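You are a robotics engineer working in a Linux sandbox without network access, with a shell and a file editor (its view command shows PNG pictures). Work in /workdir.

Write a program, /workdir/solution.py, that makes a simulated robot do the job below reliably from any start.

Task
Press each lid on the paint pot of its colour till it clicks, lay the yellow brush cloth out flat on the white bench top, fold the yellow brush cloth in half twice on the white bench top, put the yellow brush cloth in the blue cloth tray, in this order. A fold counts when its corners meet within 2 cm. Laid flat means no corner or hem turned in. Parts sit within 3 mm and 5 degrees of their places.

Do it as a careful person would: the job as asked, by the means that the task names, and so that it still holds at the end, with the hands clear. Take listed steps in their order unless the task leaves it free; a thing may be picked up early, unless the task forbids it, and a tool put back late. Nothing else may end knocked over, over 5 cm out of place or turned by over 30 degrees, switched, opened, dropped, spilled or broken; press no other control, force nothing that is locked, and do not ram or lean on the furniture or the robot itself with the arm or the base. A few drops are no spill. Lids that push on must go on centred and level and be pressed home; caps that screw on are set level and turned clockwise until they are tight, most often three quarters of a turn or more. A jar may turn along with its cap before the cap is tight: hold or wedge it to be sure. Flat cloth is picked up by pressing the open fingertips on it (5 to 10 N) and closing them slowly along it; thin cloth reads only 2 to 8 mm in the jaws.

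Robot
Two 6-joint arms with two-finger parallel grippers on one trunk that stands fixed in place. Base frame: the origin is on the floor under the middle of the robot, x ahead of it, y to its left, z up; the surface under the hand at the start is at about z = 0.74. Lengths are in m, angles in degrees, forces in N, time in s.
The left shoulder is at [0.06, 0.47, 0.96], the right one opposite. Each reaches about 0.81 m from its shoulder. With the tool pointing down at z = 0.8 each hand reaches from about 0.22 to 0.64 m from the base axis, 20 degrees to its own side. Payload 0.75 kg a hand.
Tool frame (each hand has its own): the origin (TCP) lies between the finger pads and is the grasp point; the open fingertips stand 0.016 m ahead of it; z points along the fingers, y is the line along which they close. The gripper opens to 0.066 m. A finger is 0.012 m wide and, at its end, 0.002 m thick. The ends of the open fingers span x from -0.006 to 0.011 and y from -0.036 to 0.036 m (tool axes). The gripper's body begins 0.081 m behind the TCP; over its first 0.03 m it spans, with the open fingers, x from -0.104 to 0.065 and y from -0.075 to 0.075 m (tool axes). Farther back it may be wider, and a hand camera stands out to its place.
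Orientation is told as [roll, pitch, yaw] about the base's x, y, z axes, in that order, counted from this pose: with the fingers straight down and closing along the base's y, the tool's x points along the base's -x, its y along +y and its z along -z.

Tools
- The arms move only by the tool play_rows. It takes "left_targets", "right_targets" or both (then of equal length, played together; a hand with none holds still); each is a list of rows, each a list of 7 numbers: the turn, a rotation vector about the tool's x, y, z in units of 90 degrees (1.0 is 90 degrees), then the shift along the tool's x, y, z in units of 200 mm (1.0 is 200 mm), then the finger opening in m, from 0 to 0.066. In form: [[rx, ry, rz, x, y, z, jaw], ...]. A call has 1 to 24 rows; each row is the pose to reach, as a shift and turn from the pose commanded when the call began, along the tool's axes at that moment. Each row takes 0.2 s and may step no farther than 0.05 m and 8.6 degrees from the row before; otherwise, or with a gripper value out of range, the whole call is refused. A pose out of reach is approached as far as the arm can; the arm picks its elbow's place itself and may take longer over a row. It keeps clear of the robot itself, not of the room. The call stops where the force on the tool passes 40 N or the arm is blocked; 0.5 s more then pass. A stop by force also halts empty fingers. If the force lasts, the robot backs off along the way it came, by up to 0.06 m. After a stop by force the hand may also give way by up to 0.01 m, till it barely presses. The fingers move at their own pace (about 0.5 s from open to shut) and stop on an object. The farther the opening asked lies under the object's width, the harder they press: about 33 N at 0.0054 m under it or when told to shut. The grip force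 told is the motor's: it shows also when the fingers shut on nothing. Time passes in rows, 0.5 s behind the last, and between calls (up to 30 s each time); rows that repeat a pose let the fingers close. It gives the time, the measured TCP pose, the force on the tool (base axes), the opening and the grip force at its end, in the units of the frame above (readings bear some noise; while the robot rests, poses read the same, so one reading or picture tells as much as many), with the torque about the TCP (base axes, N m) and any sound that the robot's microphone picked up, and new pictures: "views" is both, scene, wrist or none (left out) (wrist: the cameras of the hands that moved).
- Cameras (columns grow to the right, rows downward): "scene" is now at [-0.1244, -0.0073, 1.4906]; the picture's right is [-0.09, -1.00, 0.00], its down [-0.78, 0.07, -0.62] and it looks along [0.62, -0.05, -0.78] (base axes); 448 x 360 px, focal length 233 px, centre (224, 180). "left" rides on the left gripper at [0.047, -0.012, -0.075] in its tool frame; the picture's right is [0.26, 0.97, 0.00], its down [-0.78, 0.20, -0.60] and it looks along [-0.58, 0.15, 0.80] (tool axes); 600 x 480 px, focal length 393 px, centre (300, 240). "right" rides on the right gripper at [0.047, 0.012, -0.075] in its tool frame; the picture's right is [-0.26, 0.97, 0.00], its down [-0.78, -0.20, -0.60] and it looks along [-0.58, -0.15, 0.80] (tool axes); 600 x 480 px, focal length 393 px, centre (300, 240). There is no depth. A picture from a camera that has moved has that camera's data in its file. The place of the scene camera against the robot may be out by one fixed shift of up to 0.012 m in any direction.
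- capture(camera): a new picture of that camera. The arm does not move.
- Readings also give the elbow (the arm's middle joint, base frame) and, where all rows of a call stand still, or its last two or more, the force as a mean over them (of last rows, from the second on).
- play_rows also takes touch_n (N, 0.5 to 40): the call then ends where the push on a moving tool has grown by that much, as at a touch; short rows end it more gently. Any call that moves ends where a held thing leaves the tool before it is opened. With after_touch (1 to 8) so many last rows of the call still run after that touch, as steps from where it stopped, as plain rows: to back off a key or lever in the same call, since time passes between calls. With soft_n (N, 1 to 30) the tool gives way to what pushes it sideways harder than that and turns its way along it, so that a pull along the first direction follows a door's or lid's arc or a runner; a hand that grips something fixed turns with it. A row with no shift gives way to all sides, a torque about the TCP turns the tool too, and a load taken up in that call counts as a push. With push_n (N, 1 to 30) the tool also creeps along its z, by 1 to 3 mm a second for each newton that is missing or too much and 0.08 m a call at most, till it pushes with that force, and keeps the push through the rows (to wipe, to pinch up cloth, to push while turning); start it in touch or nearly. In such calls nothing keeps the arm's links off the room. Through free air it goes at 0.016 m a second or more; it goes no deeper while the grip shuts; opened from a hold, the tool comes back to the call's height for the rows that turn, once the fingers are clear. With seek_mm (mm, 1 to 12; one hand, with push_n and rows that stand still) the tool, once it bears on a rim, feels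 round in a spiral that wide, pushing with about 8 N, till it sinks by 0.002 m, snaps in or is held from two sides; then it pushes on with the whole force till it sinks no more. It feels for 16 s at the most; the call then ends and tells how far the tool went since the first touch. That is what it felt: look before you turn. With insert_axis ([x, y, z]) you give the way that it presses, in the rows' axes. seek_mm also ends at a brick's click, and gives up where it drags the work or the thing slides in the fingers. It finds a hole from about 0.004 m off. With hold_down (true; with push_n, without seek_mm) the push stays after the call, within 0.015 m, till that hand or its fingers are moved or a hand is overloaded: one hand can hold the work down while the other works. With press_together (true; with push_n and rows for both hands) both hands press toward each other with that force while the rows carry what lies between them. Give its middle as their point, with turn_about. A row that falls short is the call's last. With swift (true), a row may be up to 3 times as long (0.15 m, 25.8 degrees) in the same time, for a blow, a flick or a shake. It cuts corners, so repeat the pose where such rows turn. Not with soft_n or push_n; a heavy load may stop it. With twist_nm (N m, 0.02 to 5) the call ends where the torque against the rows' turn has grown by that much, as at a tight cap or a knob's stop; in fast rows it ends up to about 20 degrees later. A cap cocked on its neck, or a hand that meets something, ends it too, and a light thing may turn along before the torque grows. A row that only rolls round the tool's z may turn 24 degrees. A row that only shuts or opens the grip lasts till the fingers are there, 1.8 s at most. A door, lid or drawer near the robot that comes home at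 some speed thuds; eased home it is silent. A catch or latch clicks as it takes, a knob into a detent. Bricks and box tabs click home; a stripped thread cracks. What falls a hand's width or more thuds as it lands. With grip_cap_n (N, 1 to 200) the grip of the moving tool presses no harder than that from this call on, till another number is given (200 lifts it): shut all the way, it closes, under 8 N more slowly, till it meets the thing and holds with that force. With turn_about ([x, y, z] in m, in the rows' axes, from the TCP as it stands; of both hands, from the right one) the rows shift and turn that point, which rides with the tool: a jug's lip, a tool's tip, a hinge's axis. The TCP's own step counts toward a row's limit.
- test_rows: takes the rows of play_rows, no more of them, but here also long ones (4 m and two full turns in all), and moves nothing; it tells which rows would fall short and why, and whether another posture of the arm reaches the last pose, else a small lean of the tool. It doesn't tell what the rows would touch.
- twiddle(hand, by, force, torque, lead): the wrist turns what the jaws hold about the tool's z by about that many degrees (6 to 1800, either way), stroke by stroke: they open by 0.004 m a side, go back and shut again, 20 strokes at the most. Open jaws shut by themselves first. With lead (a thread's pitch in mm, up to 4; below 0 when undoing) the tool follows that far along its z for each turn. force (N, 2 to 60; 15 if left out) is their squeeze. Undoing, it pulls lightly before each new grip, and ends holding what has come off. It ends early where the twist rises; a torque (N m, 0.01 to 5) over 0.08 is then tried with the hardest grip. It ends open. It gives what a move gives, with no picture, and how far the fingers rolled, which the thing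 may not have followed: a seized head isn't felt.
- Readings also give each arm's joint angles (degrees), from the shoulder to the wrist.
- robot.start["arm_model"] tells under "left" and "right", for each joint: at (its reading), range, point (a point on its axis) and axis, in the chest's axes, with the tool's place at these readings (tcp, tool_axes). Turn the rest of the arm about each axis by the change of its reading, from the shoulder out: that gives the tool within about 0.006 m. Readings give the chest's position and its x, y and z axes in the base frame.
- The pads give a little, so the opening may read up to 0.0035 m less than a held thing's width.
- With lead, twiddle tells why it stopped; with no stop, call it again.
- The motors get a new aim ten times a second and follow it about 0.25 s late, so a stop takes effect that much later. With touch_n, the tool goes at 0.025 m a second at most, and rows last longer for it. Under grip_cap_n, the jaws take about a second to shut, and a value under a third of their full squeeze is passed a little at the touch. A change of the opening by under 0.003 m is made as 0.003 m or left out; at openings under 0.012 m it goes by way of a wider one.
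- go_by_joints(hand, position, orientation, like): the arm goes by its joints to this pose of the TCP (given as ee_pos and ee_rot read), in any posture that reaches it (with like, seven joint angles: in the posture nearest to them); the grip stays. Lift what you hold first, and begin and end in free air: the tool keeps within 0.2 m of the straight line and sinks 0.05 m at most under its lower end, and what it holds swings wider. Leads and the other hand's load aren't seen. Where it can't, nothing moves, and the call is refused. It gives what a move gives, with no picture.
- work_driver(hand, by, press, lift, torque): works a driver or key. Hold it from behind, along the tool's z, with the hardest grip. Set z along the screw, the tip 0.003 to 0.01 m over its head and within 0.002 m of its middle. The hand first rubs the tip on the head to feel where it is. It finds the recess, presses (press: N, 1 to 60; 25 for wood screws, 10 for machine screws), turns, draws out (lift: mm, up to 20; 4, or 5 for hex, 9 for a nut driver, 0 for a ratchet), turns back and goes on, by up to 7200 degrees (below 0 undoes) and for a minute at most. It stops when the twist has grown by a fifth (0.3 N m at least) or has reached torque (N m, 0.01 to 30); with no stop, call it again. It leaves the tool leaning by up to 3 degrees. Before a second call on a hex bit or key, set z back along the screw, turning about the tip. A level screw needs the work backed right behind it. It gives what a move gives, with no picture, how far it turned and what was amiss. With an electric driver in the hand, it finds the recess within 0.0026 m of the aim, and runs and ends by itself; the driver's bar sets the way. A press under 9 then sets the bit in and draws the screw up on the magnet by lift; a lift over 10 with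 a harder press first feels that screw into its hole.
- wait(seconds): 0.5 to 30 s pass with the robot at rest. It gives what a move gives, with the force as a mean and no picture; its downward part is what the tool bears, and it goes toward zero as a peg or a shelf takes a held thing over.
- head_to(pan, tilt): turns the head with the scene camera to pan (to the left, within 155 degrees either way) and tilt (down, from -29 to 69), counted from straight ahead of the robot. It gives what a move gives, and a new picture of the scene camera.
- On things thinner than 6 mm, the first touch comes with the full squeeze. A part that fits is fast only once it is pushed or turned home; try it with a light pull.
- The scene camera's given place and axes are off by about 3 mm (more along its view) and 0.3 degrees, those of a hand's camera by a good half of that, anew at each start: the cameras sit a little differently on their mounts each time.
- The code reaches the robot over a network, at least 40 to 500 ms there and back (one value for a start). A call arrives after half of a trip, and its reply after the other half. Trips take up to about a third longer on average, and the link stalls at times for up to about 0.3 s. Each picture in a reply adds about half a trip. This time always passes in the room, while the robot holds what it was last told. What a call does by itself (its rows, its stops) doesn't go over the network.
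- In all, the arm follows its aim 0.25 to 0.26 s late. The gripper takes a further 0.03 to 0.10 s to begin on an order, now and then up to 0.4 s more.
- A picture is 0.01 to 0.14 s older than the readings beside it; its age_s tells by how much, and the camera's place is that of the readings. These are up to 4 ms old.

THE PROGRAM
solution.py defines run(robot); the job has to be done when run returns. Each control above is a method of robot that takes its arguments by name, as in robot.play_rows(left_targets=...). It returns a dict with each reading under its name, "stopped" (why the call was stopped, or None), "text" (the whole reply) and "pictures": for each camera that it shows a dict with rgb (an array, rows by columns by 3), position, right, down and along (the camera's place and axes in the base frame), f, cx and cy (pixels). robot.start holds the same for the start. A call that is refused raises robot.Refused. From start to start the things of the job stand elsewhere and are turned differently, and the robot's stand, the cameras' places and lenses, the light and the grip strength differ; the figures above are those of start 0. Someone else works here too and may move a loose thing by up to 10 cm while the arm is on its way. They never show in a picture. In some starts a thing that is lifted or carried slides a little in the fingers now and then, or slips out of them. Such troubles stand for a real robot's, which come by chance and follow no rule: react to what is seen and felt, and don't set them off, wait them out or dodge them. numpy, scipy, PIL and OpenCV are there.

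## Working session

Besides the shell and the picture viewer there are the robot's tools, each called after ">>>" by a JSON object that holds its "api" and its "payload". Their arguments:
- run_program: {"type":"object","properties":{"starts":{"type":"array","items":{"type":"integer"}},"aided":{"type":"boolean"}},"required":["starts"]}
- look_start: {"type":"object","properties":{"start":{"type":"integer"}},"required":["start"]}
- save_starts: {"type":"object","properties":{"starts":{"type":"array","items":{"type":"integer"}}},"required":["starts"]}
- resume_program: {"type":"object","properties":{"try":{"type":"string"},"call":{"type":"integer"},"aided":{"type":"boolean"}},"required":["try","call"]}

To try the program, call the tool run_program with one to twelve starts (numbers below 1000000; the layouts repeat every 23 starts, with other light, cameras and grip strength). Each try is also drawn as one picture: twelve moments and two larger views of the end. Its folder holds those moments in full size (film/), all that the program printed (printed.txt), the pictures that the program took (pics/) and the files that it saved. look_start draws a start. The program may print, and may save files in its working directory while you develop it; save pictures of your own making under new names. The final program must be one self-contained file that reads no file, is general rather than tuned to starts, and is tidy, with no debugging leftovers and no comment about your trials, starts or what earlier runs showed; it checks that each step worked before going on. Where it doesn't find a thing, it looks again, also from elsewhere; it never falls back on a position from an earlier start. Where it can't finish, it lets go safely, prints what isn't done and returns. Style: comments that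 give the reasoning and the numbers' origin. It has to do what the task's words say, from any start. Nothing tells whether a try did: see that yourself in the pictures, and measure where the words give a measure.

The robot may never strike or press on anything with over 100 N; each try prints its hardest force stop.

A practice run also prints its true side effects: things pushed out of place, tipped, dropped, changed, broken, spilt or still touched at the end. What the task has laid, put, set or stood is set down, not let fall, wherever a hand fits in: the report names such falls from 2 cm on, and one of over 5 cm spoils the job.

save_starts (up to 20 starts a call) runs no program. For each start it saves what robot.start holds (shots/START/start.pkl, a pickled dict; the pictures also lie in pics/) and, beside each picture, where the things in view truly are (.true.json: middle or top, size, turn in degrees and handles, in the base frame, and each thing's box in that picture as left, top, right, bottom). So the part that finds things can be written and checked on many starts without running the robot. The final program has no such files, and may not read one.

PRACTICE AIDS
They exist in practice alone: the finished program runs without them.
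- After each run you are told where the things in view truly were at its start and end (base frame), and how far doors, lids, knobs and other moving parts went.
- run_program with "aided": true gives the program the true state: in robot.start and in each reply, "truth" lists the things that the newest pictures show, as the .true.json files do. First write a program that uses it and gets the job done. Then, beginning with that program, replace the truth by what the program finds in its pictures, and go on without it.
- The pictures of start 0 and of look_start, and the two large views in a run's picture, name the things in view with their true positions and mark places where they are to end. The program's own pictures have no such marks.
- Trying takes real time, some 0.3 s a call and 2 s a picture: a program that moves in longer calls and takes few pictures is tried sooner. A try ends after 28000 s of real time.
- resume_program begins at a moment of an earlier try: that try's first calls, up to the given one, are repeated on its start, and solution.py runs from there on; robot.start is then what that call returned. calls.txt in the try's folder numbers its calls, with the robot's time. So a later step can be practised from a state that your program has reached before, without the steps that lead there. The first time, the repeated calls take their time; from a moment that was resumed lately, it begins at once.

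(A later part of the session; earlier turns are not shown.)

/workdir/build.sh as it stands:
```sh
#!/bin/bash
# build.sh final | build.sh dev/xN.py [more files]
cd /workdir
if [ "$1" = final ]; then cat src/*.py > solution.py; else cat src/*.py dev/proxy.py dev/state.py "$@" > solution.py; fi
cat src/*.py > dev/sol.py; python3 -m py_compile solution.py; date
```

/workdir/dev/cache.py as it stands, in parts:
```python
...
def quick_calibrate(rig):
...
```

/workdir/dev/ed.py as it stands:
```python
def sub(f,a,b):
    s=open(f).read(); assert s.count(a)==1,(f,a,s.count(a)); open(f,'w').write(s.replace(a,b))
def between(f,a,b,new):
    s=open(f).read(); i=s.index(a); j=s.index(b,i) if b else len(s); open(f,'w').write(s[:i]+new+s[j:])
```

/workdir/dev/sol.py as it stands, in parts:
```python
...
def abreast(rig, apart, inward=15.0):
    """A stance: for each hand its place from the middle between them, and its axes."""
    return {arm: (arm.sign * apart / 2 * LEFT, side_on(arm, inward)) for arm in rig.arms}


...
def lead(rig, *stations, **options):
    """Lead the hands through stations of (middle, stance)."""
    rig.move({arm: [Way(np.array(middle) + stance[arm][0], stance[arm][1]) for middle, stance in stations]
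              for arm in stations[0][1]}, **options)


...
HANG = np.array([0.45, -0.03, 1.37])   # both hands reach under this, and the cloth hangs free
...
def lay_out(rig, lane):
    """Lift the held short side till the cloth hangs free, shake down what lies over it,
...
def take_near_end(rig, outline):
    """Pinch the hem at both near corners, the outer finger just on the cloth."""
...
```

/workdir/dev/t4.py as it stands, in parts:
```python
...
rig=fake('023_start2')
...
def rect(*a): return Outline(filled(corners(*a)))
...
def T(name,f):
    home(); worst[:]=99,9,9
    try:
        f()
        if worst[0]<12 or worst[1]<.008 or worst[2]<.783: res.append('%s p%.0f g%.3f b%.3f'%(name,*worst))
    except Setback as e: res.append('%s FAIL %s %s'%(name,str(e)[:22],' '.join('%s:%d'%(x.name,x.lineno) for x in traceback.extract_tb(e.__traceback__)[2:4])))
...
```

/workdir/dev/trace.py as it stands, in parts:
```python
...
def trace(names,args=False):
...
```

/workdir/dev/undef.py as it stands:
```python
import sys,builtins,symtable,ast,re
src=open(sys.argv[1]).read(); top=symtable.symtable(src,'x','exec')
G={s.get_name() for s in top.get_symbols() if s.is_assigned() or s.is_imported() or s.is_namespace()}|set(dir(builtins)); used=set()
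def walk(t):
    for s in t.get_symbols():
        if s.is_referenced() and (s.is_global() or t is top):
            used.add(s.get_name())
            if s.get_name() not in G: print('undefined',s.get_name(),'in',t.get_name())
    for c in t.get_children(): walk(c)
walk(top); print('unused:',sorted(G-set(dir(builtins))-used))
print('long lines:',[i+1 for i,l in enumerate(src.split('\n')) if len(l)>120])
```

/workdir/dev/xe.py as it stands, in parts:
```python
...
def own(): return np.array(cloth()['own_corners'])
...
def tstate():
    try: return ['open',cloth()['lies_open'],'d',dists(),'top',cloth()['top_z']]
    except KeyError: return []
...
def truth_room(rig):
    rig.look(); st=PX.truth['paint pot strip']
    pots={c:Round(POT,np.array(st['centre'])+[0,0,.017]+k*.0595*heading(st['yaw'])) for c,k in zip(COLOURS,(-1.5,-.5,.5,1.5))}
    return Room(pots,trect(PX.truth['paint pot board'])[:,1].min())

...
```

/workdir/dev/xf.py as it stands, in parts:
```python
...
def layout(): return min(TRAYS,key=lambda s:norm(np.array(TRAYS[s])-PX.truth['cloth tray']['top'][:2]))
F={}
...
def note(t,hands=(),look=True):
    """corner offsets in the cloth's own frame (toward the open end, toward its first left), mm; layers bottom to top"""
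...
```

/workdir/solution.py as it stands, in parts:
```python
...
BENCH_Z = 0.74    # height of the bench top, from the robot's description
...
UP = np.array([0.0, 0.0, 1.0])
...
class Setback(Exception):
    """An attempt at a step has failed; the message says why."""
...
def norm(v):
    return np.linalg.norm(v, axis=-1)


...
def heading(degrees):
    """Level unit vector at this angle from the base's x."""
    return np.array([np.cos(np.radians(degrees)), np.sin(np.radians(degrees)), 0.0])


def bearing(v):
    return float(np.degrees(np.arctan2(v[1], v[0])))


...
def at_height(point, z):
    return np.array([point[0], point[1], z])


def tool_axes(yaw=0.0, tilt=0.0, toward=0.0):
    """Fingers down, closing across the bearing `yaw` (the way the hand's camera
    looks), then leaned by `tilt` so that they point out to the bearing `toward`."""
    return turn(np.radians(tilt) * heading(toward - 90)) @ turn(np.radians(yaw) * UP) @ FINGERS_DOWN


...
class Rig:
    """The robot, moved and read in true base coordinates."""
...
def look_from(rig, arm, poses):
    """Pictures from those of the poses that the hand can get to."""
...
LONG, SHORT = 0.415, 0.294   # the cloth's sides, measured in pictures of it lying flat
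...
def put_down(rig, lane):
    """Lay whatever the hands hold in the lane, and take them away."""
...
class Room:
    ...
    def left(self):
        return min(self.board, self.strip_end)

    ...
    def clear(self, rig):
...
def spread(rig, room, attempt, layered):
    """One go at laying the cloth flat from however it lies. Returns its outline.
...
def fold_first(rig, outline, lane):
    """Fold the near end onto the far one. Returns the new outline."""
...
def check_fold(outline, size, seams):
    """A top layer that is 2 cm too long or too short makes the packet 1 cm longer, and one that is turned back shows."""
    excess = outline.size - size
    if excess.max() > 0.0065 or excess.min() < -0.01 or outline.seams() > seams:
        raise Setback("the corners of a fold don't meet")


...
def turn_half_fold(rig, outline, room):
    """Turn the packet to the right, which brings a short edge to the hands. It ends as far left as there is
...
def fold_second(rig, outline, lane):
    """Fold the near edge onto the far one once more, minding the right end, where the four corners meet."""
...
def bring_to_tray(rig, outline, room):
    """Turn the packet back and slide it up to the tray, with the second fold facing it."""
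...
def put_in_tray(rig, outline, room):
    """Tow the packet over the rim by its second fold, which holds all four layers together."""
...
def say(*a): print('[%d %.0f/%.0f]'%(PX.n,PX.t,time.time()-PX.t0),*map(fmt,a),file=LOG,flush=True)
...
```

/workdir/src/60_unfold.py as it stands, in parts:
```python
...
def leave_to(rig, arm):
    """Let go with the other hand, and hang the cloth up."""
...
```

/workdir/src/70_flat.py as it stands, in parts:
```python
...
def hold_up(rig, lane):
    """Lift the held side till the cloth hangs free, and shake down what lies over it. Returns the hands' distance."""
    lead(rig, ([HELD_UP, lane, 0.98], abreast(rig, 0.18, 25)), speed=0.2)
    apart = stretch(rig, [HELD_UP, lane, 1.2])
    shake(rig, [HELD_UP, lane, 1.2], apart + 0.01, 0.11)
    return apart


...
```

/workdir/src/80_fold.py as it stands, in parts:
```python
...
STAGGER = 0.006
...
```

```bash
cd /workdir; for f in dev/x23.py dev/xe.py dev/xf.py dev/xu.py dev/t4.py dev/trace.py dev/proxy.py; do echo "#### $f"; cat $f; done
```

```text
#### dev/x23.py
trace('')
_pu=pick_up
def pick_up(rig,outline,room,n):
    a=_pu(rig,outline,room,n); say('PICK',n,'share %.2f'%outline.share,'w %.1f'%(a.width*1000)); return a
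def passes(*a):
    try: check_fold(*a); say('CHECK ok')
    except Setback: pass
def again(rig):
    room=truth_room(rig); o=look_at_cloth(rig,room.lane-.08); t=PX.truth['cloth tray']
    room.tray=Tray.__new__(Tray); room.tray.middle=np.array(t['top']); room.tray.rightward=heading(wrap(t['yaw']-90,180)-90)
    F.update(I=list(np.argsort(own()[:,2])),stage=2,rot=o.yaw); note('begin',look=False); return room,o
def main(robot):
    global K_INSET
    rig=resumed(robot)
    if rig:
        room,o=again(rig); V['tow']='low'
        try: put_in_tray(rig,o,room)
        finally: note('in tray'); close_up(rig,room)
        return
    CAP[0]=2600
    rig=Rig(robot); quick_calibrate(rig); room=truth_room(rig); k=[0,1,2,5,6,9,11,12,14,15,16,22].index(layout()); cycle=0; layered=False
    for attempt in range(20):
        n=k+5*cycle
        K_INSET=(.045,.065)[n%2]; V['tow']=('low','high','lower')[n//2%3]
        try:
            was,layered=layered,False
            room.clear(rig); o=spread(rig,room,attempt,was); layered=True
            cycle+=1; say('VARIANT',layout(),'K',K_INSET,V['tow'])
            o=fold_first(rig,o,room.lane); passes(o,(LONG/2-.002,SHORT+.002),80)
            if F['flat']>.03: raise Setback('bad fold 1')
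            o=turn_half_fold(rig,o,room)
            o=fold_second(rig,o,room.lane); passes(o,(SHORT/2+.002,LONG/2),400)
            if F['flat']>.05: raise Setback('bad fold 2')
            o=bring_to_tray(rig,o,room)
            try: put_in_tray(rig,o,room)
            finally: note('in tray'); close_up(rig,room)
        except Setback: pass
        except robot.Refused as e: say('REFUSED',e)
        put_down(rig,room.lane)
#### dev/xe.py
def cloth(): return PX.truth['yellow brush cloth']
def own(): return np.array(cloth()['own_corners'])
def dists():
    o=own(); return (1000*np.array([norm(o[i]-o[j]) for i,j in((0,1),(1,2),(2,3),(3,0),(0,2),(1,3))])).round()
def tstate():
    try: return ['open',cloth()['lies_open'],'d',dists(),'top',cloth()['top_z']]
    except KeyError: return []
def peek(t,hands=()):
    old=PX.__dict__.get('tag',''); PX.tag=t
    for a in hands: RIG[0].look(a)
    RIG[0].look(); PX.tag=old
def trect(t):
    c=np.array(t.get('centre',t.get('top'))); return np.array([c+i*heading(t['yaw'])*t['size'][0]/2+j*heading(t['yaw']+90)*t['size'][1]/2 for i,j in((1,1),(1,-1),(-1,-1),(-1,1))])
_lac=look_at_cloth
def look_at_cloth(rig,lane):
    old=PX.__dict__.get('tag',''); fr=traceback.extract_stack()[-2]; PX.tag=fr.name+':'+PX.__dict__.get('did',''); o=_lac(rig,lane)
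    say('OUT',PX.tag,'share %.2f'%o.share,(o.size*1000).round(),'yaw %.0f'%o.yaw,'gaps '+' '.join('%.0f'%(o.gap(*k)*1000) for k in o.meetings),*(['seams',o.seams()] if re.search('fold|bring',fr.name) else []),'FLAT' if o.is_flat() else '',*tstate()); PX.tag=old; PX.did=''; return o
_pinch=pinch
def pinch(rig,holds,*a,**k):
    who=traceback.extract_stack()[-2].name
    _pinch(rig,holds,*a,**k); say('PINCH',who,[round(a.width*1000,1) for a in holds])
_init_s=Setback.__init__
def _sb(s,*a):
    _init_s(s,*a); st=[f.name for f in traceback.extract_stack()[:-1] if f.name not in('g','run','main','<module>','call')]
    say('SETBACK',*a,'<'.join(st[::-1][:5]))
Setback.__init__=_sb
def did(names):
    for name in names.split():
        def wrapf(f,name=name):
            def g(*a,**k):
                r=f(*a,**k); PX.did=name; return r
            return g
        globals()[name]=wrapf(globals()[name])
did('lay_out draw_back put_down')
_tt=take_tail
def take_tail(rig,holder,*a):
    PX.tag='tail'; r=_tt(rig,holder,*a); PX.tag=''; arm=rig.other(holder)
    try: d=[norm(own()-h.position).min() for h in(holder,)]
    except KeyError: d=''
    PX.tag='taken'; rig.look(arm); PX.tag=''
    say('TAIL',arm.side,a[0],'%.3f'%r,'w %.1f %.1f'%(holder.width*1000,arm.width*1000)); return r
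_lay=lay
def lay(rig,stance,start,end,length,*a):
    say('LAY w',[round(a.width*1000,1) for a in stance]); return _lay(rig,stance,start,end,length,*a)
_tray=Tray.__init__
def _tray2(s,rig):
    old=PX.__dict__.get('tag',''); PX.tag='tray'; _tray(s,rig); PX.tag=old; t=PX.truth.get('cloth tray')
    say('TRAY',s.middle[:2],'left %.3f'%s.left_end,'yaw %.0f'%(bearing(s.rightward)+90),len(s.pictures),*(['true',t['top'][:2],'%.3f'%trect(t)[:,1].max(),wrap(t['yaw']-90,180)] if t else []),*tstate())
Tray.__init__=_tray2
trace('lay_flaps')
def truth_room(rig):
    rig.look(); st=PX.truth['paint pot strip']
    pots={c:Round(POT,np.array(st['centre'])+[0,0,.017]+k*.0595*heading(st['yaw'])) for c,k in zip(COLOURS,(-1.5,-.5,.5,1.5))}
    return Room(pots,trect(PX.truth['paint pot board'])[:,1].min())

_go=Rig.go
def _go2(s,arm,*a,**k):
    if traceback.extract_stack()[-2].name=='take_tail' and k.get('jaw')==0.0: PX.tag='lowered'; s.look(arm)
    _go(s,arm,*a,**k)
Rig.go=_go2
#### dev/xf.py
TRAYS={0: [0.457, -0.447], 1: [0.461, -0.383], 2: [0.418, -0.507], 3: [0.431, -0.383], 4: [0.448, -0.339], 5: [0.449, -0.436], 6: [0.447, -0.472], 7: [0.453, -0.508], 8: [0.435, -0.346], 9: [0.421, -0.414], 10: [0.432, -0.369], 11: [0.461, -0.425], 12: [0.441, -0.393], 13: [0.452, -0.467], 14: [0.419, -0.444], 15: [0.428, -0.404], 16: [0.439, -0.505], 17: [0.418, -0.404], 18: [0.451, -0.487], 19: [0.448, -0.418], 20: [0.447, -0.302], 21: [0.454, -0.452], 22: [0.421, -0.439]}

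def layout(): return min(TRAYS,key=lambda s:norm(np.array(TRAYS[s])-PX.truth['cloth tray']['top'][:2]))
F={}
def mm(v): return (np.asarray(v)*1000).round().astype(int)
def note(t,hands=(),look=True):
    """corner offsets in the cloth's own frame (toward the open end, toward its first left), mm; layers bottom to top"""
    if look: peek(t,hands)
    o=own()[F['I']]; z=mm(o[:,2]-BENCH_Z); R=turn(np.radians(F['rot'])*UP)
    if F['stage']==1:
        F['err']=max(norm(o[1]-o[0]),norm(o[2]-o[3])); F['flat']=max(norm((o[1]-o[0])[:2]),norm((o[2]-o[3])[:2]))
        say('F1',t,'L',mm((o[1]-o[0])@R)[:2],'R',mm((o[2]-o[3])@R)[:2],'z',z,'max %.0f/%.0f'%(F['flat']*1000,F['err']*1000),'base %.0f'%(norm(o[0]-o[3])*1000),'open',cloth()['lies_open'],'top',cloth()['top_z'])
    else:
        F['err']=norm(o[:,None]-o).max(); F['flat']=norm((o[:,None]-o)[...,:2]).max()
        say('F2',t,*[mm((o[k]-o[0])@R)[:2] for k in(1,2,3)],'z',z,'max %.0f/%.0f'%(F['flat']*1000,F['err']*1000),'at',mm(o[0][:2]),'open',cloth()['lies_open'],'top',cloth()['top_z'])
def begin_folds():
    o=own(); c=o-o.mean(0)
    F['I']=[int(np.argmax(c@[e,s,0])) for e,s in((1,1),(-1,1),(-1,-1),(1,-1))]; F['stage']=1; F['rot']=0   # bottom L, top L, top R, bottom R
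_te=take_edge
def take_edge(rig,edges,*a,**k):
    o0=own(); pin=_te(rig,edges,*a,**k); peek('pinched',edges); o=own()[F['I']]
    for arm,(p,w) in edges.items():
        near=norm(o-arm.position)<.1
        say('EDGE',arm.side,'pin %.3f'%pin,'from tip (in,aside,up)',*[mm((c-arm.position)@np.array([w,np.cross(UP,w),UP]).T) for c in o[near]])
    say('   moved',*[mm(v)[:2] for v in (own()-o0)[F['I']]]); return pin
_fc=far_corners
def far_corners(rig,lane):
    PX.tag='ahead'; c=_fc(rig,lane); rig.look(); PX.tag=''; o=own()[F['I']]
    say('AHEAD',*[mm(v[:2]) for v in c.values()],'true',*[mm(v[:2]) for v in o[[0,3]]]); return c
_ro=roll_out
def roll_out(rig,places,way,layers):
    note('held',places); say('   tips',*[mm(a.position-BENCH_Z*UP) for a in places]); _ro(rig,places,way,layers)
def follow(name,rot=None,stage=None):
    f=globals()[name]
    def g(rig,outline,*a):
        if name=='fold_first': begin_folds()
        if stage: F['stage']=stage
        PX.did=name; o=f(rig,outline,*a)
        if rot is not None: F['rot']=rot+o.yaw
        note(name,look=False); return o
    globals()[name]=g
follow('fold_first',0); follow('turn_half_fold',-90); follow('fold_second',None,2); follow('bring_to_tray',0)
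#### dev/xu.py
def close_up(rig,room):
    """the corner where the four meet, from the open side"""
    arm=rig.right; k=own().mean(0); yaw=bearing(room.tray.rightward); PX.tag='close'
    look_from(rig,arm,[(k-.13*heading(yaw)+.1*UP-.03*heading(yaw+90),tool_axes(yaw))]); PX.tag=''
#### dev/t4.py
from fake import *
from lay2 import things,rect as trect
import sol,sys,traceback
rig=fake('023_start2')
rig.settle=lambda *a,**k:0
def swing_to(arm,q,h):
    rig.keep_apart({arm:np.linspace(arm.aim,q,20)}); arm.aim=arm.q=q
rig.swing_to=swing_to
worst=[99,9,9]
def play(rows,**k):
    for a,r in rows.items():
        a.command,a.jaw,a.aim,a.push=r[-1]; a.q=a.aim; a.width=.002 if a.jaw==0 else a.jaw
        p=[np.degrees(x[2][4]) for x in r]; worst[0]=min(worst[0],min(np.abs(p)))
        for x in r:
            p,ax=a.true_pose(x[2]); b=p+BODY@ax.T; worst[2]=min(worst[2],(balls(p,ax)[2:,2]-BALLS[2:,3]).min())
            if not np.all((b[:,0]>ROBOT_FRONT)|(b[:,2]>ROBOT_FRONT_TOP)): print('BODY',a.side,p.round(3)); break
    worst[1]=min(worst[1],gap(rig.left.aimed,rig.right.aimed))
rig.play=play
def filled(corners):
    return cv2.fillPoly(np.zeros(PLAN.shape,np.uint8),[np.round(PLAN.cells(corners)).astype(np.int32)],1)>0
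def corners(x0,x1,y,w,yaw=0):
    c=np.array([(x0+x1)/2,y,0]); return np.array([c+i*heading(yaw)*(x1-x0)/2+j*heading(yaw+90)*w/2 for i,j in((1,1),(1,-1),(-1,-1),(-1,1))])
def rect(*a): return Outline(filled(corners(*a)))
def home():
    for a in rig.arms: a.aim=a.q=a.joints_for(np.array([.38,y+a.sign*.3,1.04]),side_on(a,-10)); a.jaw=OPEN
res=[]
def T(name,f):
    home(); worst[:]=99,9,9
    try:
        f()
        if worst[0]<12 or worst[1]<.008 or worst[2]<.783: res.append('%s p%.0f g%.3f b%.3f'%(name,*worst))
    except Setback as e: res.append('%s FAIL %s %s'%(name,str(e)[:22],' '.join('%s:%d'%(x.name,x.lineno) for x in traceback.extract_tb(e.__traceback__)[2:4])))
def shut(*arms):
    for a in arms or rig.arms: a.jaw=0;a.width=.002
S={}
class Pic: pass
rig.look=lambda a=None:(S.setdefault('looks',[]).append(a),Pic())[1]
sol.box_in=lambda *a:S['tray']
sol.cloth_plan=lambda *a,**k:(S['mask'],None)
def lac(r,l):
    rig.move({arm:[Way(at_height(arm.aimed[0],max(arm.aimed[0][2],.9)),jaw=OPEN)] for arm in rig.arms})
    for arm in sorted(rig.arms,key=lambda arm:-arm.sign*(arm.aimed[0][1]-l)): rig.swing(arm,[.38,l+arm.sign*.3,1.04],side_on(arm,-10))
    return S['next']
sol.look_at_cloth=lac
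def tail(r,arm):
    h=r.other(arm); t=h.position-S['L'][0]*UP; return ((arm.position,unit(t-arm.position)),True) if abs(t[2]-.915)<.16 else (None,False)
sol.sight_tail=tail
_tt=sol.take_tail
def tt(*a):
    r=_tt(*a); S['L'].pop(0); return r
sol.take_tail=tt
_ca=sol.far_corners; VIEWS=[]
def ca(r,lane):
    c=_ca(r,lane)
    for a in r.arms:
        p,ax=a.aimed; cam=p+ax@[.047,-.012*a.sign,-.091]; C=ax@np.array([[.26*a.sign,.97,0],[-.78,.2*a.sign,-.6],[-.58,.15*a.sign,.8]]).T
        def px(P): l=(P-cam)@C; return (l[...,:2]/l[...,2:].clip(.001)*393+[300,240]).clip(-3000,3000).astype(np.int32)
        VIEWS.append([px(c[r.other(a)]+d).tolist() for d in ([0,0,0],[.03,0,0],[0,.03,0],[0,-.03,0])])
    return c
sol.far_corners=ca
for s in map(int,sys.argv[1:]):
    res.clear(); Tt=things(s); t=dict(Tt['cloth tray']); t['size']=[.23,.29]; S['tray']=trect(t); st=Tt['paint pot strip']
    pots={c:Round(POT,np.array(st['centre'])+[0,0,.017]+k*.0595*heading(st['yaw'])) for c,k in zip(COLOURS,(-1.5,-.5,.5,1.5))}
    room=Room(pots,trect(Tt['paint pot board'])[:,1].min()); y=-.05
    def clear():
        sol.measure_lid=lambda r,a,c,g:(look_aslant(r,a,g.top,a.outward(g.top)+np.array([10,40,70,100])),look_aslant(r,a,g.top,a.outward(g.top)-np.array([60,40,90,20])),g)[2]
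        def fr(g,*a): g.score=1; return g
        sol.fit_round=fr; sol.centre_round=fr; sol.holds_lid=lambda a:True
        _p=Tray.push
        def push(t,r,d): _p(t,r,d); S['tray']=S['tray']+d*t.rightward; res.append('push %.3f'%d)
        Tray.push=push; room.clear(rig); Tray.push=_p
        if len(room.tray.pictures)!=2: res.append('tray pics %d'%len(room.tray.pictures))
    T('clear',clear); y=room.lane
    for yaw in(-5,0,5):
        S['next']=rect(.27,.48,y,.298); S['mask']=filled(corners(.2,.49,y,.295,yaw))
        T('f1 %d'%yaw,lambda:fold_first(rig,rect(.272,.687,y,.295,yaw),y))
        c=min(room.left-.004,.095)-.112
        for dx in(-.015,0.02):
            T('turn %d %.2f'%(yaw,dx),lambda:turn_half_fold(rig,rect(.268+dx,.48+dx,y+.01,.298,yaw),room))
        for dx,dy in((-.006,0),(.012,-.015)):
            for sol.K_INSET in(.045,.065): T('f2 %d %.2f %.3f'%(yaw,dx,sol.K_INSET),lambda:fold_second(rig,rect(.272+dx,.567+dx,c+dy,.208,yaw+3),y))
        T('bring %d'%yaw,lambda:bring_to_tray(rig,rect(.415,.57,c,.21,yaw+6),room))
        m=room.tray.middle; ty=bearing(room.tray.rightward)+90; S['mask']=filled(corners(m[0]-.105,m[0]+.105,m[1],.158,ty)); m=m-.235*room.tray.rightward
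        T('tray %d'%yaw,lambda:put_in_tray(rig,rect(m[0]-.105,m[0]+.105,m[1],.158,ty+yaw),room))
        if s: continue
        T('lay',lambda:(take_near_end(rig,rect(.272,.687,y,.295,yaw)),lay_out(rig,y)))
        T('edge',lambda:straighten(rig,rect(.22,.61,y,.295,yaw),room))
    for a in rig.arms*(s==0):
      for L in([.3,.46],[.25,.46]):
        S['L']=list(L); T('diag'+a.side[0],lambda:(park(rig,rig.other(a)),rig.go(a,[.4,-.05,.8],facing(a,[.4,-.05])),shut(a),hold_diagonal(rig,a,y)))
    for a in rig.arms: T('down1',lambda:(shut(a),put_down(rig,y)))
    T('down2',lambda:(shut(),put_down(rig,y))); T('restore',lambda:room.restore(rig))
    print(s,'lane %.3f left %.3f'%(y,room.left),'strip',room.strip_shift.round(3),*res,sep=' | ')

#### dev/trace.py
def short(r):
    if isinstance(r,Round): return '<%s top %s tilt %.0f s%.2f>'%('lid' if r.shape is LID else 'pot',fmt(r.top),r.tilt,r.score)
    if isinstance(r,dict): return '{'+' '.join('%s:%s'%(getattr(k,'side',k),short(v)) for k,v in r.items())+'}'
    if isinstance(r,(tuple,list)): return '('+' '.join(short(x) for x in r[:8])+')'
    if isinstance(r,np.ndarray) and r.size>12: return 'arr'
    if isinstance(r,Arm): return r.side
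    if isinstance(r,Picture): return 'pic%d'%r.n
    s=fmt(r); return '.' if s.startswith('<') else s
def trace(names,args=False):
    for name in names.split():
        def wrapf(f,name=name):
            def g(*a,**k):
                old=PX.__dict__.get('tag',''); PX.tag=name
                if args: say(name+'<-',short(a[1:]))
                r=f(*a,**k); PX.tag=old; say(name,'->',short(r)); return r
            return g
        globals()[name]=wrapf(globals()[name])
def truth_line(*names):
    try:
        RIG[0].look(); say('TRUTH',*[(n,PX.truth[n]['centre'],PX.truth[n].get('tilt')) for n in names if n in PX.truth])
    except Exception as e: say('no truth',e)
#### dev/proxy.py


# ==== development only
import pickle, time, builtins, traceback, os
class Proxy:
    def __init__(s,robot):
        s._r=robot; s.start=robot.start; s.Refused=robot.Refused; s.log=[('start',{},dict(robot.start))]; s.truth={}; s.t0=time.time(); s.n=0; s.states={}
        s._note(robot.start)
    def _note(s,r):
        s.t=r.get('t',getattr(s,'t',0))
        for t in r.get('truth') or []: s.truth[t['name']]=t
    def __getattr__(s,name):
        def call(**kw):
            s.n+=1
            if time.time()-s.t0>CAP[0]: raise TimeUp()
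            if RIG: s.states[s.n-1]={a.side:(a.aim,a.command,a.jaw,a.push) for a in RIG[0].arms}
            try: r=getattr(s._r,name)(**kw)
            except s.Refused: s.log.append((name,kw,{})); raise
            s._note(r); d=dict(r)
            if d.get('pictures'): d['pictures']={c:{k:v for k,v in p.items() if k!='rgb'} for c,p in d['pictures'].items()}
            s.log.append((name,kw,d))
            if 'left_ee_pos' in r:
                extra=[x for x in r['text'].split('\n') if not x.startswith(('left','right','t:','chest','head pan','stops so far'))]
                if extra: say('   >>',' | '.join(extra)[:200])
            return r
        return call
LOG=open('log.txt','w'); PX=None; PICS=[]; NOTES=[]
def fmt(a):
    if isinstance(a,np.ndarray): return np.array2string(a,precision=4,suppress_small=True,max_line_width=200).replace('\n','')
    if isinstance(a,(float,np.floating)): return '%.4g'%a
    if isinstance(a,(list,tuple)): return '['+', '.join(fmt(x) for x in a)+']'
    return str(a)
def say(*a): print('[%d %.0f/%.0f]'%(PX.n,PX.t,time.time()-PX.t0),*map(fmt,a),file=LOG,flush=True)
_look=Rig.look
def _look2(s,arm=None):
    p=_look(s,arm); p.n=PX.n; p.truth={t['name']:t for t in PX.log[-1][2].get('truth') or []}; p.tag=getattr(PX,'__dict__').get('tag','')
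    d={k:v for k,v in p.__dict__.items() if k in('focal','centre','told','position','axes','joints','width','tip','tool','n','truth','tag')}
    d['png']=cv2.imencode('.jpg',p.rgb,[1,96,cv2.IMWRITE_JPEG_SAMPLING_FACTOR,cv2.IMWRITE_JPEG_SAMPLING_FACTOR_444])[1]; d['side']=arm.side if arm else 'scene'; PICS.append(d); return p
Rig.look=_look2
def tag(t): PX.tag=t; say('##',t)
def dump():
    if RIG: PX.states[PX.n]={a.side:(a.aim,a.command,a.jaw,a.push) for a in RIG[0].arms}
    out=PICS
    st={k:v for k,v in PX.start.items() if k!='pictures'}
    pickle.dump(dict(pics=out,calls=PX.log[1:],states=PX.states,n0=PX.__dict__.get('n0',0),start=st,notes=NOTES,arms={a.side:(a.error,a.white,a.fingers) for a in RIG[0].arms} if RIG else None),open('log.pkl','wb'))
RIG=[]
_init=Rig.__init__
def _init2(s,r): _init(s,r); RIG.append(s)
Rig.__init__=_init2
JOB=run; CAP=[1e9]
class TimeUp(BaseException): pass
def run(robot):
    global PX
    PX=Proxy(robot)
    try: main(PX)
    except TimeUp: say('TIME UP'); print('dev time cap')
    except Exception: say(traceback.format_exc()); print(traceback.format_exc().strip().split("\n")[-1][-90:])
    finally:
        import resource; say('end, MB',resource.getrusage(0).ru_maxrss//1024); dump()

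def resumed(robot):
    """Rig for a resumed try; STATES comes from dev/mkstate.py. None when the try begins afresh."""
    if robot.start.get('t',1)==0: return None
    import base64,zlib
    r=robot._r.wait(seconds=.5); S=pickle.loads(zlib.decompress(base64.b85decode(STATES)))
    s=min(S,key=lambda s:abs(s['t']-r['t'])+1000*norm(np.array(s['pos'])-np.r_[r['left_ee_pos'],r['right_ee_pos']]))
    robot.start=s['start']; robot.n=s['n']+1; robot.n0=s['n']+1; rig=Rig(robot); rig.take(r); robot._note(r)
    for a in rig.arms:
        a.error,a.white,a.fingers=s['arms'][a.side]
        if s['state']: a.aim,a.command,a.jaw,a.push=s['state'][a.side]
        else: a.aim=a.q.copy(); rig.swing(a,a.position,a.axes)
    say('resumed',s['run'],s['n']); return rig
```

```bash
cd /workdir; cp -r src dev/src_ctx15a; ./build.sh final; cd dev; python3 undef.py sol.py; python3 - <<'E'
from ed import *
sub('t4.py',"lay_out(rig,y)))","lay_out(rig,hold_up(rig,y),y)))")
sub('t4.py',"in(.045,.065)","in(.02,.035)")
sub('t4.py',"    for a in rig.arms: T('down1'","    if s==0: T('leave',lambda:(take_near_end(rig,rect(.272,.687,y,.295,0)),hold_up(rig,y),lead(rig,([HANG[0],y,1.32],abreast(rig,.2,25)),speed=.2),leave_to(rig,rig.right)))\n    for a in rig.arms: T('down1'")
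E
time python3 t4.py 0 2 6 9 11 22
```

```text
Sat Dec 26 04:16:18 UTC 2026
unused: ['run']
long lines: [316, 879, 1489, 2097, 2102, 2125, 2138]
0 | lane -0.085 left 0.101 | strip | [0. 0. 0.] | push 0.027 | edge p22 g0.089 b0.765 | edge p23 g0.086 b0.765 | edge p22 g0.080 b0.765 | diagl p8 g0.159 b0.816 | diagl p8 g0.119 b0.816 | diagr p8 g0.162 b0.816 | diagr p8 g0.121 b0.816
2 | lane -0.085 left 0.096 | strip | [0. 0. 0.]
6 | lane -0.085 left 0.106 | strip | [0. 0. 0.]
9 | lane -0.085 left 0.130 | strip | [0. 0. 0.] | push 0.020
11 | lane -0.085 left 0.096 | strip | [0. 0. 0.]
22 | lane -0.085 left 0.110 | strip | [0. 0. 0.]
real	0m52.676s
user	0m52.595s
sys	0m0.136s
```

```bash
cd /workdir; cat src/20_calib.py | sed -n 1,145p; cat dev/ed.py dev/sm
```

```text
# ---------------------------------------------------------------- self-calibration
# The readings are some degrees off, too much for a lid or a level pinch. But the errors
# are fixed during a start, and the bench's grain and paint marks show well. So each hand
# looks at the bench from several poses, and the errors are those that make all the
# pictures agree on where each patch of it lies.

GRAIN_GRID = Grid(0.25, 0.98, -0.75, 0.6, 0.0015)
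PATCH = 16   # half width of a matched patch, in cells
# For the left hand, mirrored for the right: fingertips, the way the camera looks, outward lean.
# They spread every joint's angle and stay 6 cm above all that lies on the bench.
CALIBRATION_POSES = [((0.38, 0.22, 1.00), -10, 0), ((0.54, 0.34, 0.94), -75, 0), ((0.58, 0.17, 0.96), -125, 25),
                     ((0.50, 0.10, 0.91), -15, 25), ((0.36, 0.06, 1.02), 15, 5), ((0.48, 0.00, 0.95), 60, 20),
                     ((0.56, 0.12, 0.93), 85, 25), ((0.46, 0.16, 0.90), 10, 0)]


def grain(picture):
    """The bench's fine texture seen from above, and where it can be trusted."""
    colours = blur(picture.balanced(), 1.5)
    plain = (colours.min(2) > 0.4) & (colours.min(2) > 0.8 * colours.max(2))
    # Small coloured spots are paint marks and welcome; anything larger stands on the bench.
    plain = ~grow(shrink(~plain, 3), 10)
    seen = picture.from_above(plain, GRAIN_GRID) > 0.99
    height = picture.position[2] - BENCH_Z
    seen &= norm((GRAIN_GRID.everywhere() - picture.position)[..., :2]) < 2.2 * height
    weight = seen.astype(np.float32)
    light = picture.from_above(blur(np.log(picture.rgb.astype(np.float32) + 5).mean(2), 0.7), GRAIN_GRID) * weight
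    fine, coarse = (blur(light, sigma) / blur(weight, sigma).clip(1e-3) for sigma in (0.7, 3))
    return np.tanh((fine - coarse) / 0.02) * weight, shrink(seen, PATCH)


def matching_patches(first, second, reach):
    """Cells of patches in one grain plan and of the same patches in another."""
    (a, a_ok), (b, b_ok) = first, second
    edge = PATCH + reach
    rows, columns = np.nonzero((a_ok & b_ok)[edge:-edge:PATCH, edge:-edge:PATCH])
    found = []
    for v, u in zip(rows * PATCH + edge, columns * PATCH + edge):
        score = cv2.matchTemplate(b[v - edge:v + edge + 1, u - edge:u + edge + 1],
                                  a[v - PATCH:v + PATCH + 1, u - PATCH:u + PATCH + 1], cv2.TM_CCOEFF_NORMED)
        j, i = np.unravel_index(score.argmax(), score.shape)
        if score[j, i] > 0.45 and 0 < i < 2 * reach and 0 < j < 2 * reach:
            du, dv = (0.5 * (s[0] - s[2]) / min(s[0] - 2 * s[1] + s[2], -1e-6)
                      for s in (score[j, i - 1:i + 2], score[j - 1:j + 2, i]))
            found.append((u, v, u + i - reach + du, v + j - reach + dv))
    if len(found) < 8:
        return None
    found = np.array(found)
    # Two views of a plane differ by a homography; what doesn't follow it is a false match.
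    agree = cv2.findHomography(found[:, :2], found[:, 2:], cv2.RANSAC, 1.5)[1]
    if agree is None or agree.sum() < 8:
        return None
    found = found[agree.ravel() > 0]
    return found[::max(1, len(found) // 20)]


def fit_errors(arms, pictures):
    """Set the arms' errors from these pictures. Returns how far (m) the fingertips may
    still be off, judged by the fit's own covariance."""
    count = len(ERROR_SPREAD)

    def apply(scaled):
        for arm, values in zip(arms, scaled.reshape(-1, count)):
            arm.error = values * ERROR_SPREAD
        for picture in pictures:
            picture.correct(picture.arm.error)

    def misses(scaled):
        apply(scaled)
        gaps = [(a.on_level(in_a) - b.on_level(in_b))[:, :2].ravel() for a, b, in_a, in_b in matches]
        return np.concatenate(gaps + [[]]) / 0.001

    scaled = np.concatenate([arm.error / ERROR_SPREAD for arm in arms])
    information = np.eye(len(scaled))
    # Search 45 mm around at first (7 degrees at 0.35 m), less as the errors shrink.
    for reach in (30, 20, 10, 4):
        plans = [grain(picture) for picture in pictures]
        matches = []
        for (a, plan_a), (b, plan_b) in itertools.combinations(zip(pictures, plans), 2):
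            found = matching_patches(plan_a, plan_b, reach)
            if found is not None:
                matches.append((a, b, a.pixels(GRAIN_GRID.points(found[:, :2])),
                                b.pixels(GRAIN_GRID.points(found[:, 2:]))))
        for tolerance in (20, 10, 5, 2, 1, 1) if reach > 10 else (3, 1, 1):
            miss = misses(scaled)
            slopes = np.array([misses(scaled + 1e-3 * step) - miss for step in np.eye(len(scaled))]).T / 1e-3
            weight = 1 / (1 + (miss / tolerance) ** 2)
            information = slopes.T @ (slopes * weight[:, None]) + np.eye(len(scaled))
            scaled = scaled - np.linalg.solve(information, slopes.T @ (weight * miss) + scaled)
        apply(scaled)
    spread = np.sqrt(np.diag(np.linalg.inv(information))).reshape(-1, count) * ERROR_SPREAD
    return 0.2 * spread[:, 3:5].max()   # the wrist's two leaning joints, over the hand's 0.2 m


def learn_camera(arm, pictures):
    """The fingers are what stays dark in all pictures; white is the bench where it isn't burnt out."""
    arm.fingers = grow(np.percentile([picture.balanced().max(2) for picture in pictures], 75, axis=0) < 0.5, 5)
    pixels = np.concatenate([picture.rgb[::4, ::4].reshape(-1, 3) for picture in pictures]).astype(np.float32)
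    pixels = pixels[(pixels.min(1) > 110) & (pixels.max(1) < 250)]
    arm.white = 255 * np.median(pixels / pixels.max(1, keepdims=True), axis=0)


def park(rig, arm):
    """Take an empty hand up and back to its own side, out of the way of the other and of the cameras."""
    place = np.array([0.32, 0.42 * arm.sign, 1.02])
    if norm(arm.aimed[0] - place) > 0.001:
        with suppress(Setback):
            rig.rise(arm, 0.9)
        rig.swing(arm, place, tool_axes())
    if arm.jaw < OPEN:
        rig.open(arm)


def look_from(rig, arm, poses):
    """Pictures from those of the poses that the hand can get to."""
    pictures = []
    rig.rise(arm, 0.9)
    for pose in poses:
        try:
            rig.swing(arm, *pose)
        except Setback:
            continue
        rig.wait()
        pictures.append(rig.look(arm))
    return pictures


def calibrate(rig):
    pictures = []
    for arm in rig.arms:
        park(rig, arm)
    # If the bench shows too little (glare), look again from poses a little to the side.
    for aside in (0.0, 0.03, -0.03):
        for arm in rig.arms:
            for (x, y, z), yaw, tilt in CALIBRATION_POSES:
                position = np.array([x - abs(aside), arm.sign * (y + aside), z])
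                axes = tool_axes(arm.sign * (yaw + 400 * aside), tilt, arm.outward(position))
                pictures += look_from(rig, arm, [(position, axes)])
            park(rig, arm)
        if fit_errors(rig.arms, pictures) < 0.0015:
            for arm in rig.arms:
                learn_camera(arm, [picture for picture in pictures if picture.arm is arm])
            return
    raise Setback("the hand cameras don't show enough of the bench to tell where the hands are")
def sub(f,a,b):
    s=open(f).read(); assert s.count(a)==1,(f,a,s.count(a)); open(f,'w').write(s.replace(a,b))
def between(f,a,b,new):
    s=open(f).read(); i=s.index(a); j=s.index(b,i) if b else len(s); open(f,'w').write(s[:i]+new+s[j:])
#!/bin/bash
# sm RUN starts... : short summaries
r=$1; shift; for s in "$@"; do echo "== $s"; grep -E "${RE:-OUT|etback|HUNG|Error}" /workdir/runs/${r}_start$s/log.txt | sed -E 's/\. / /g; s/\.\]/]/g; s/  +/ /g; s/^\[([0-9]+) ([0-9]+)\/[0-9]+\]/\1 \2s/; s/OUT //' | cut -c1-${N:-130}; done
```

```bash
cd /workdir; cat > dev/xu.py <<'E'
def close_up(rig,room,t):
    """the corner where the four meet, from the open side and from above"""
    arm=rig.right; k=at_height(own().mean(0),BENCH_Z); yaw=bearing(room.tray.rightward); PX.tag='close'+t
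    try: look_from(rig,arm,[(k-.11*heading(yaw)+.1*UP-.03*heading(yaw+90),tool_axes(yaw)),(k-.02*heading(yaw)+.13*UP-.03*heading(yaw+90),tool_axes(yaw))])
    finally: PX.tag=''
E
cat > dev/x28.py <<'E'
trace('')
_pu=pick_up
def pick_up(rig,outline,room,n):
    a=_pu(rig,outline,room,n); say('PICK',n,'share %.2f'%outline.share,'w %.1f'%(a.width*1000)); return a
_hw=hanging_width
def hanging_width(rig,lane):
    PX.tag='hanging'; w=_hw(rig,lane); PX.tag=''
    say('HUNG %.3f'%w,'apart %.3f'%norm(rig.left.position-rig.right.position),'w',[round(a.width*1000,1) for a in rig.arms],*tstate()); return w
_iron=iron
def iron(rig,places,way,layers):
    note('rolled'); _iron(rig,places,way,layers)
def passes(*a):
    try: check_fold(*a); say('CHECK ok')
    except Setback: pass
def main(robot):
    global K_INSET,STAGGER
    CAP[0]=2600
    rig=Rig(robot); quick_calibrate(rig); room=truth_room(rig); k=[0,1,2,5,6,9,11,12,14,15,16,22].index(layout()); cycle=0; layered=False
    for attempt in range(20):
        n=k+3*cycle
        K_INSET=(.02,.035)[n%2]; STAGGER=(.004,.009)[n//2%2]
        try:
            was,layered=layered,False
            room.clear(rig); o=spread(rig,room,attempt,was); layered=True
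            cycle+=1; say('VARIANT',layout(),'K',K_INSET,'S',STAGGER)
            o=fold_first(rig,o,room.lane); passes(o,(LONG/2-.002,SHORT+.002),80)
            if F['flat']>.03: raise Setback('bad fold 1')
            o=turn_half_fold(rig,o,room)
            o=fold_second(rig,o,room.lane); passes(o,(SHORT/2+.002,LONG/2),400)
            if F['flat']>.05: raise Setback('bad fold 2')
            o=bring_to_tray(rig,o,room); close_up(rig,room,'bench')
            try: put_in_tray(rig,o,room)
            finally: note('in tray'); close_up(rig,room,'tray')
        except Setback: pass
        except robot.Refused as e: say('REFUSED',e)
        put_down(rig,room.lane)
E
./build.sh dev/trace.py dev/cache.py dev/xe.py dev/xf.py dev/xu.py dev/x28.py; cd dev; python3 undef.py ../solution.py | cut -c1-300; grep -n "def quick_calibrate" -A12 cache.py | cut -c1-160 | head -20
```

```text
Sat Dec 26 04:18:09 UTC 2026
unused: ['JOB', 'builtins', 'os', 'resumed', 'tag', 'truth_line']
long lines: [316, 879, 1489, 2097, 2102, 2125, 2138, 2223, 2236, 2239, 2245, 2252, 2253, 2254, 2261, 2289, 2291, 2311, 2335, 2338, 2339, 2346, 2370, 2375, 2383, 2394, 2397, 2400, 2406, 2428, 2437, 2447]
3:def quick_calibrate(rig):
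4-    import base64,zlib
5-    C=pickle.loads(zlib.decompress(base64.b85decode(CAL))); s=rig.robot.start
6-    me=np.array(s['left_joint angles']+s['right_joint angles'])
7-    name,(key,arms)=min(C.items(),key=lambda kv:norm(np.array(kv[1][0])-me))
8-    if norm(np.array(key)-me)>0.25: return calibrate(rig)
9-    say('cached',name); PX.name=name
10-    for a in rig.arms:
11-        a.error,a.white,m=arms[a.side]; a.fingers=np.unpackbits(m).reshape(480,600)>0
12-    for a in rig.arms: rig.swing(a,[0.32,0.42*a.sign,1.02],tool_axes())
```

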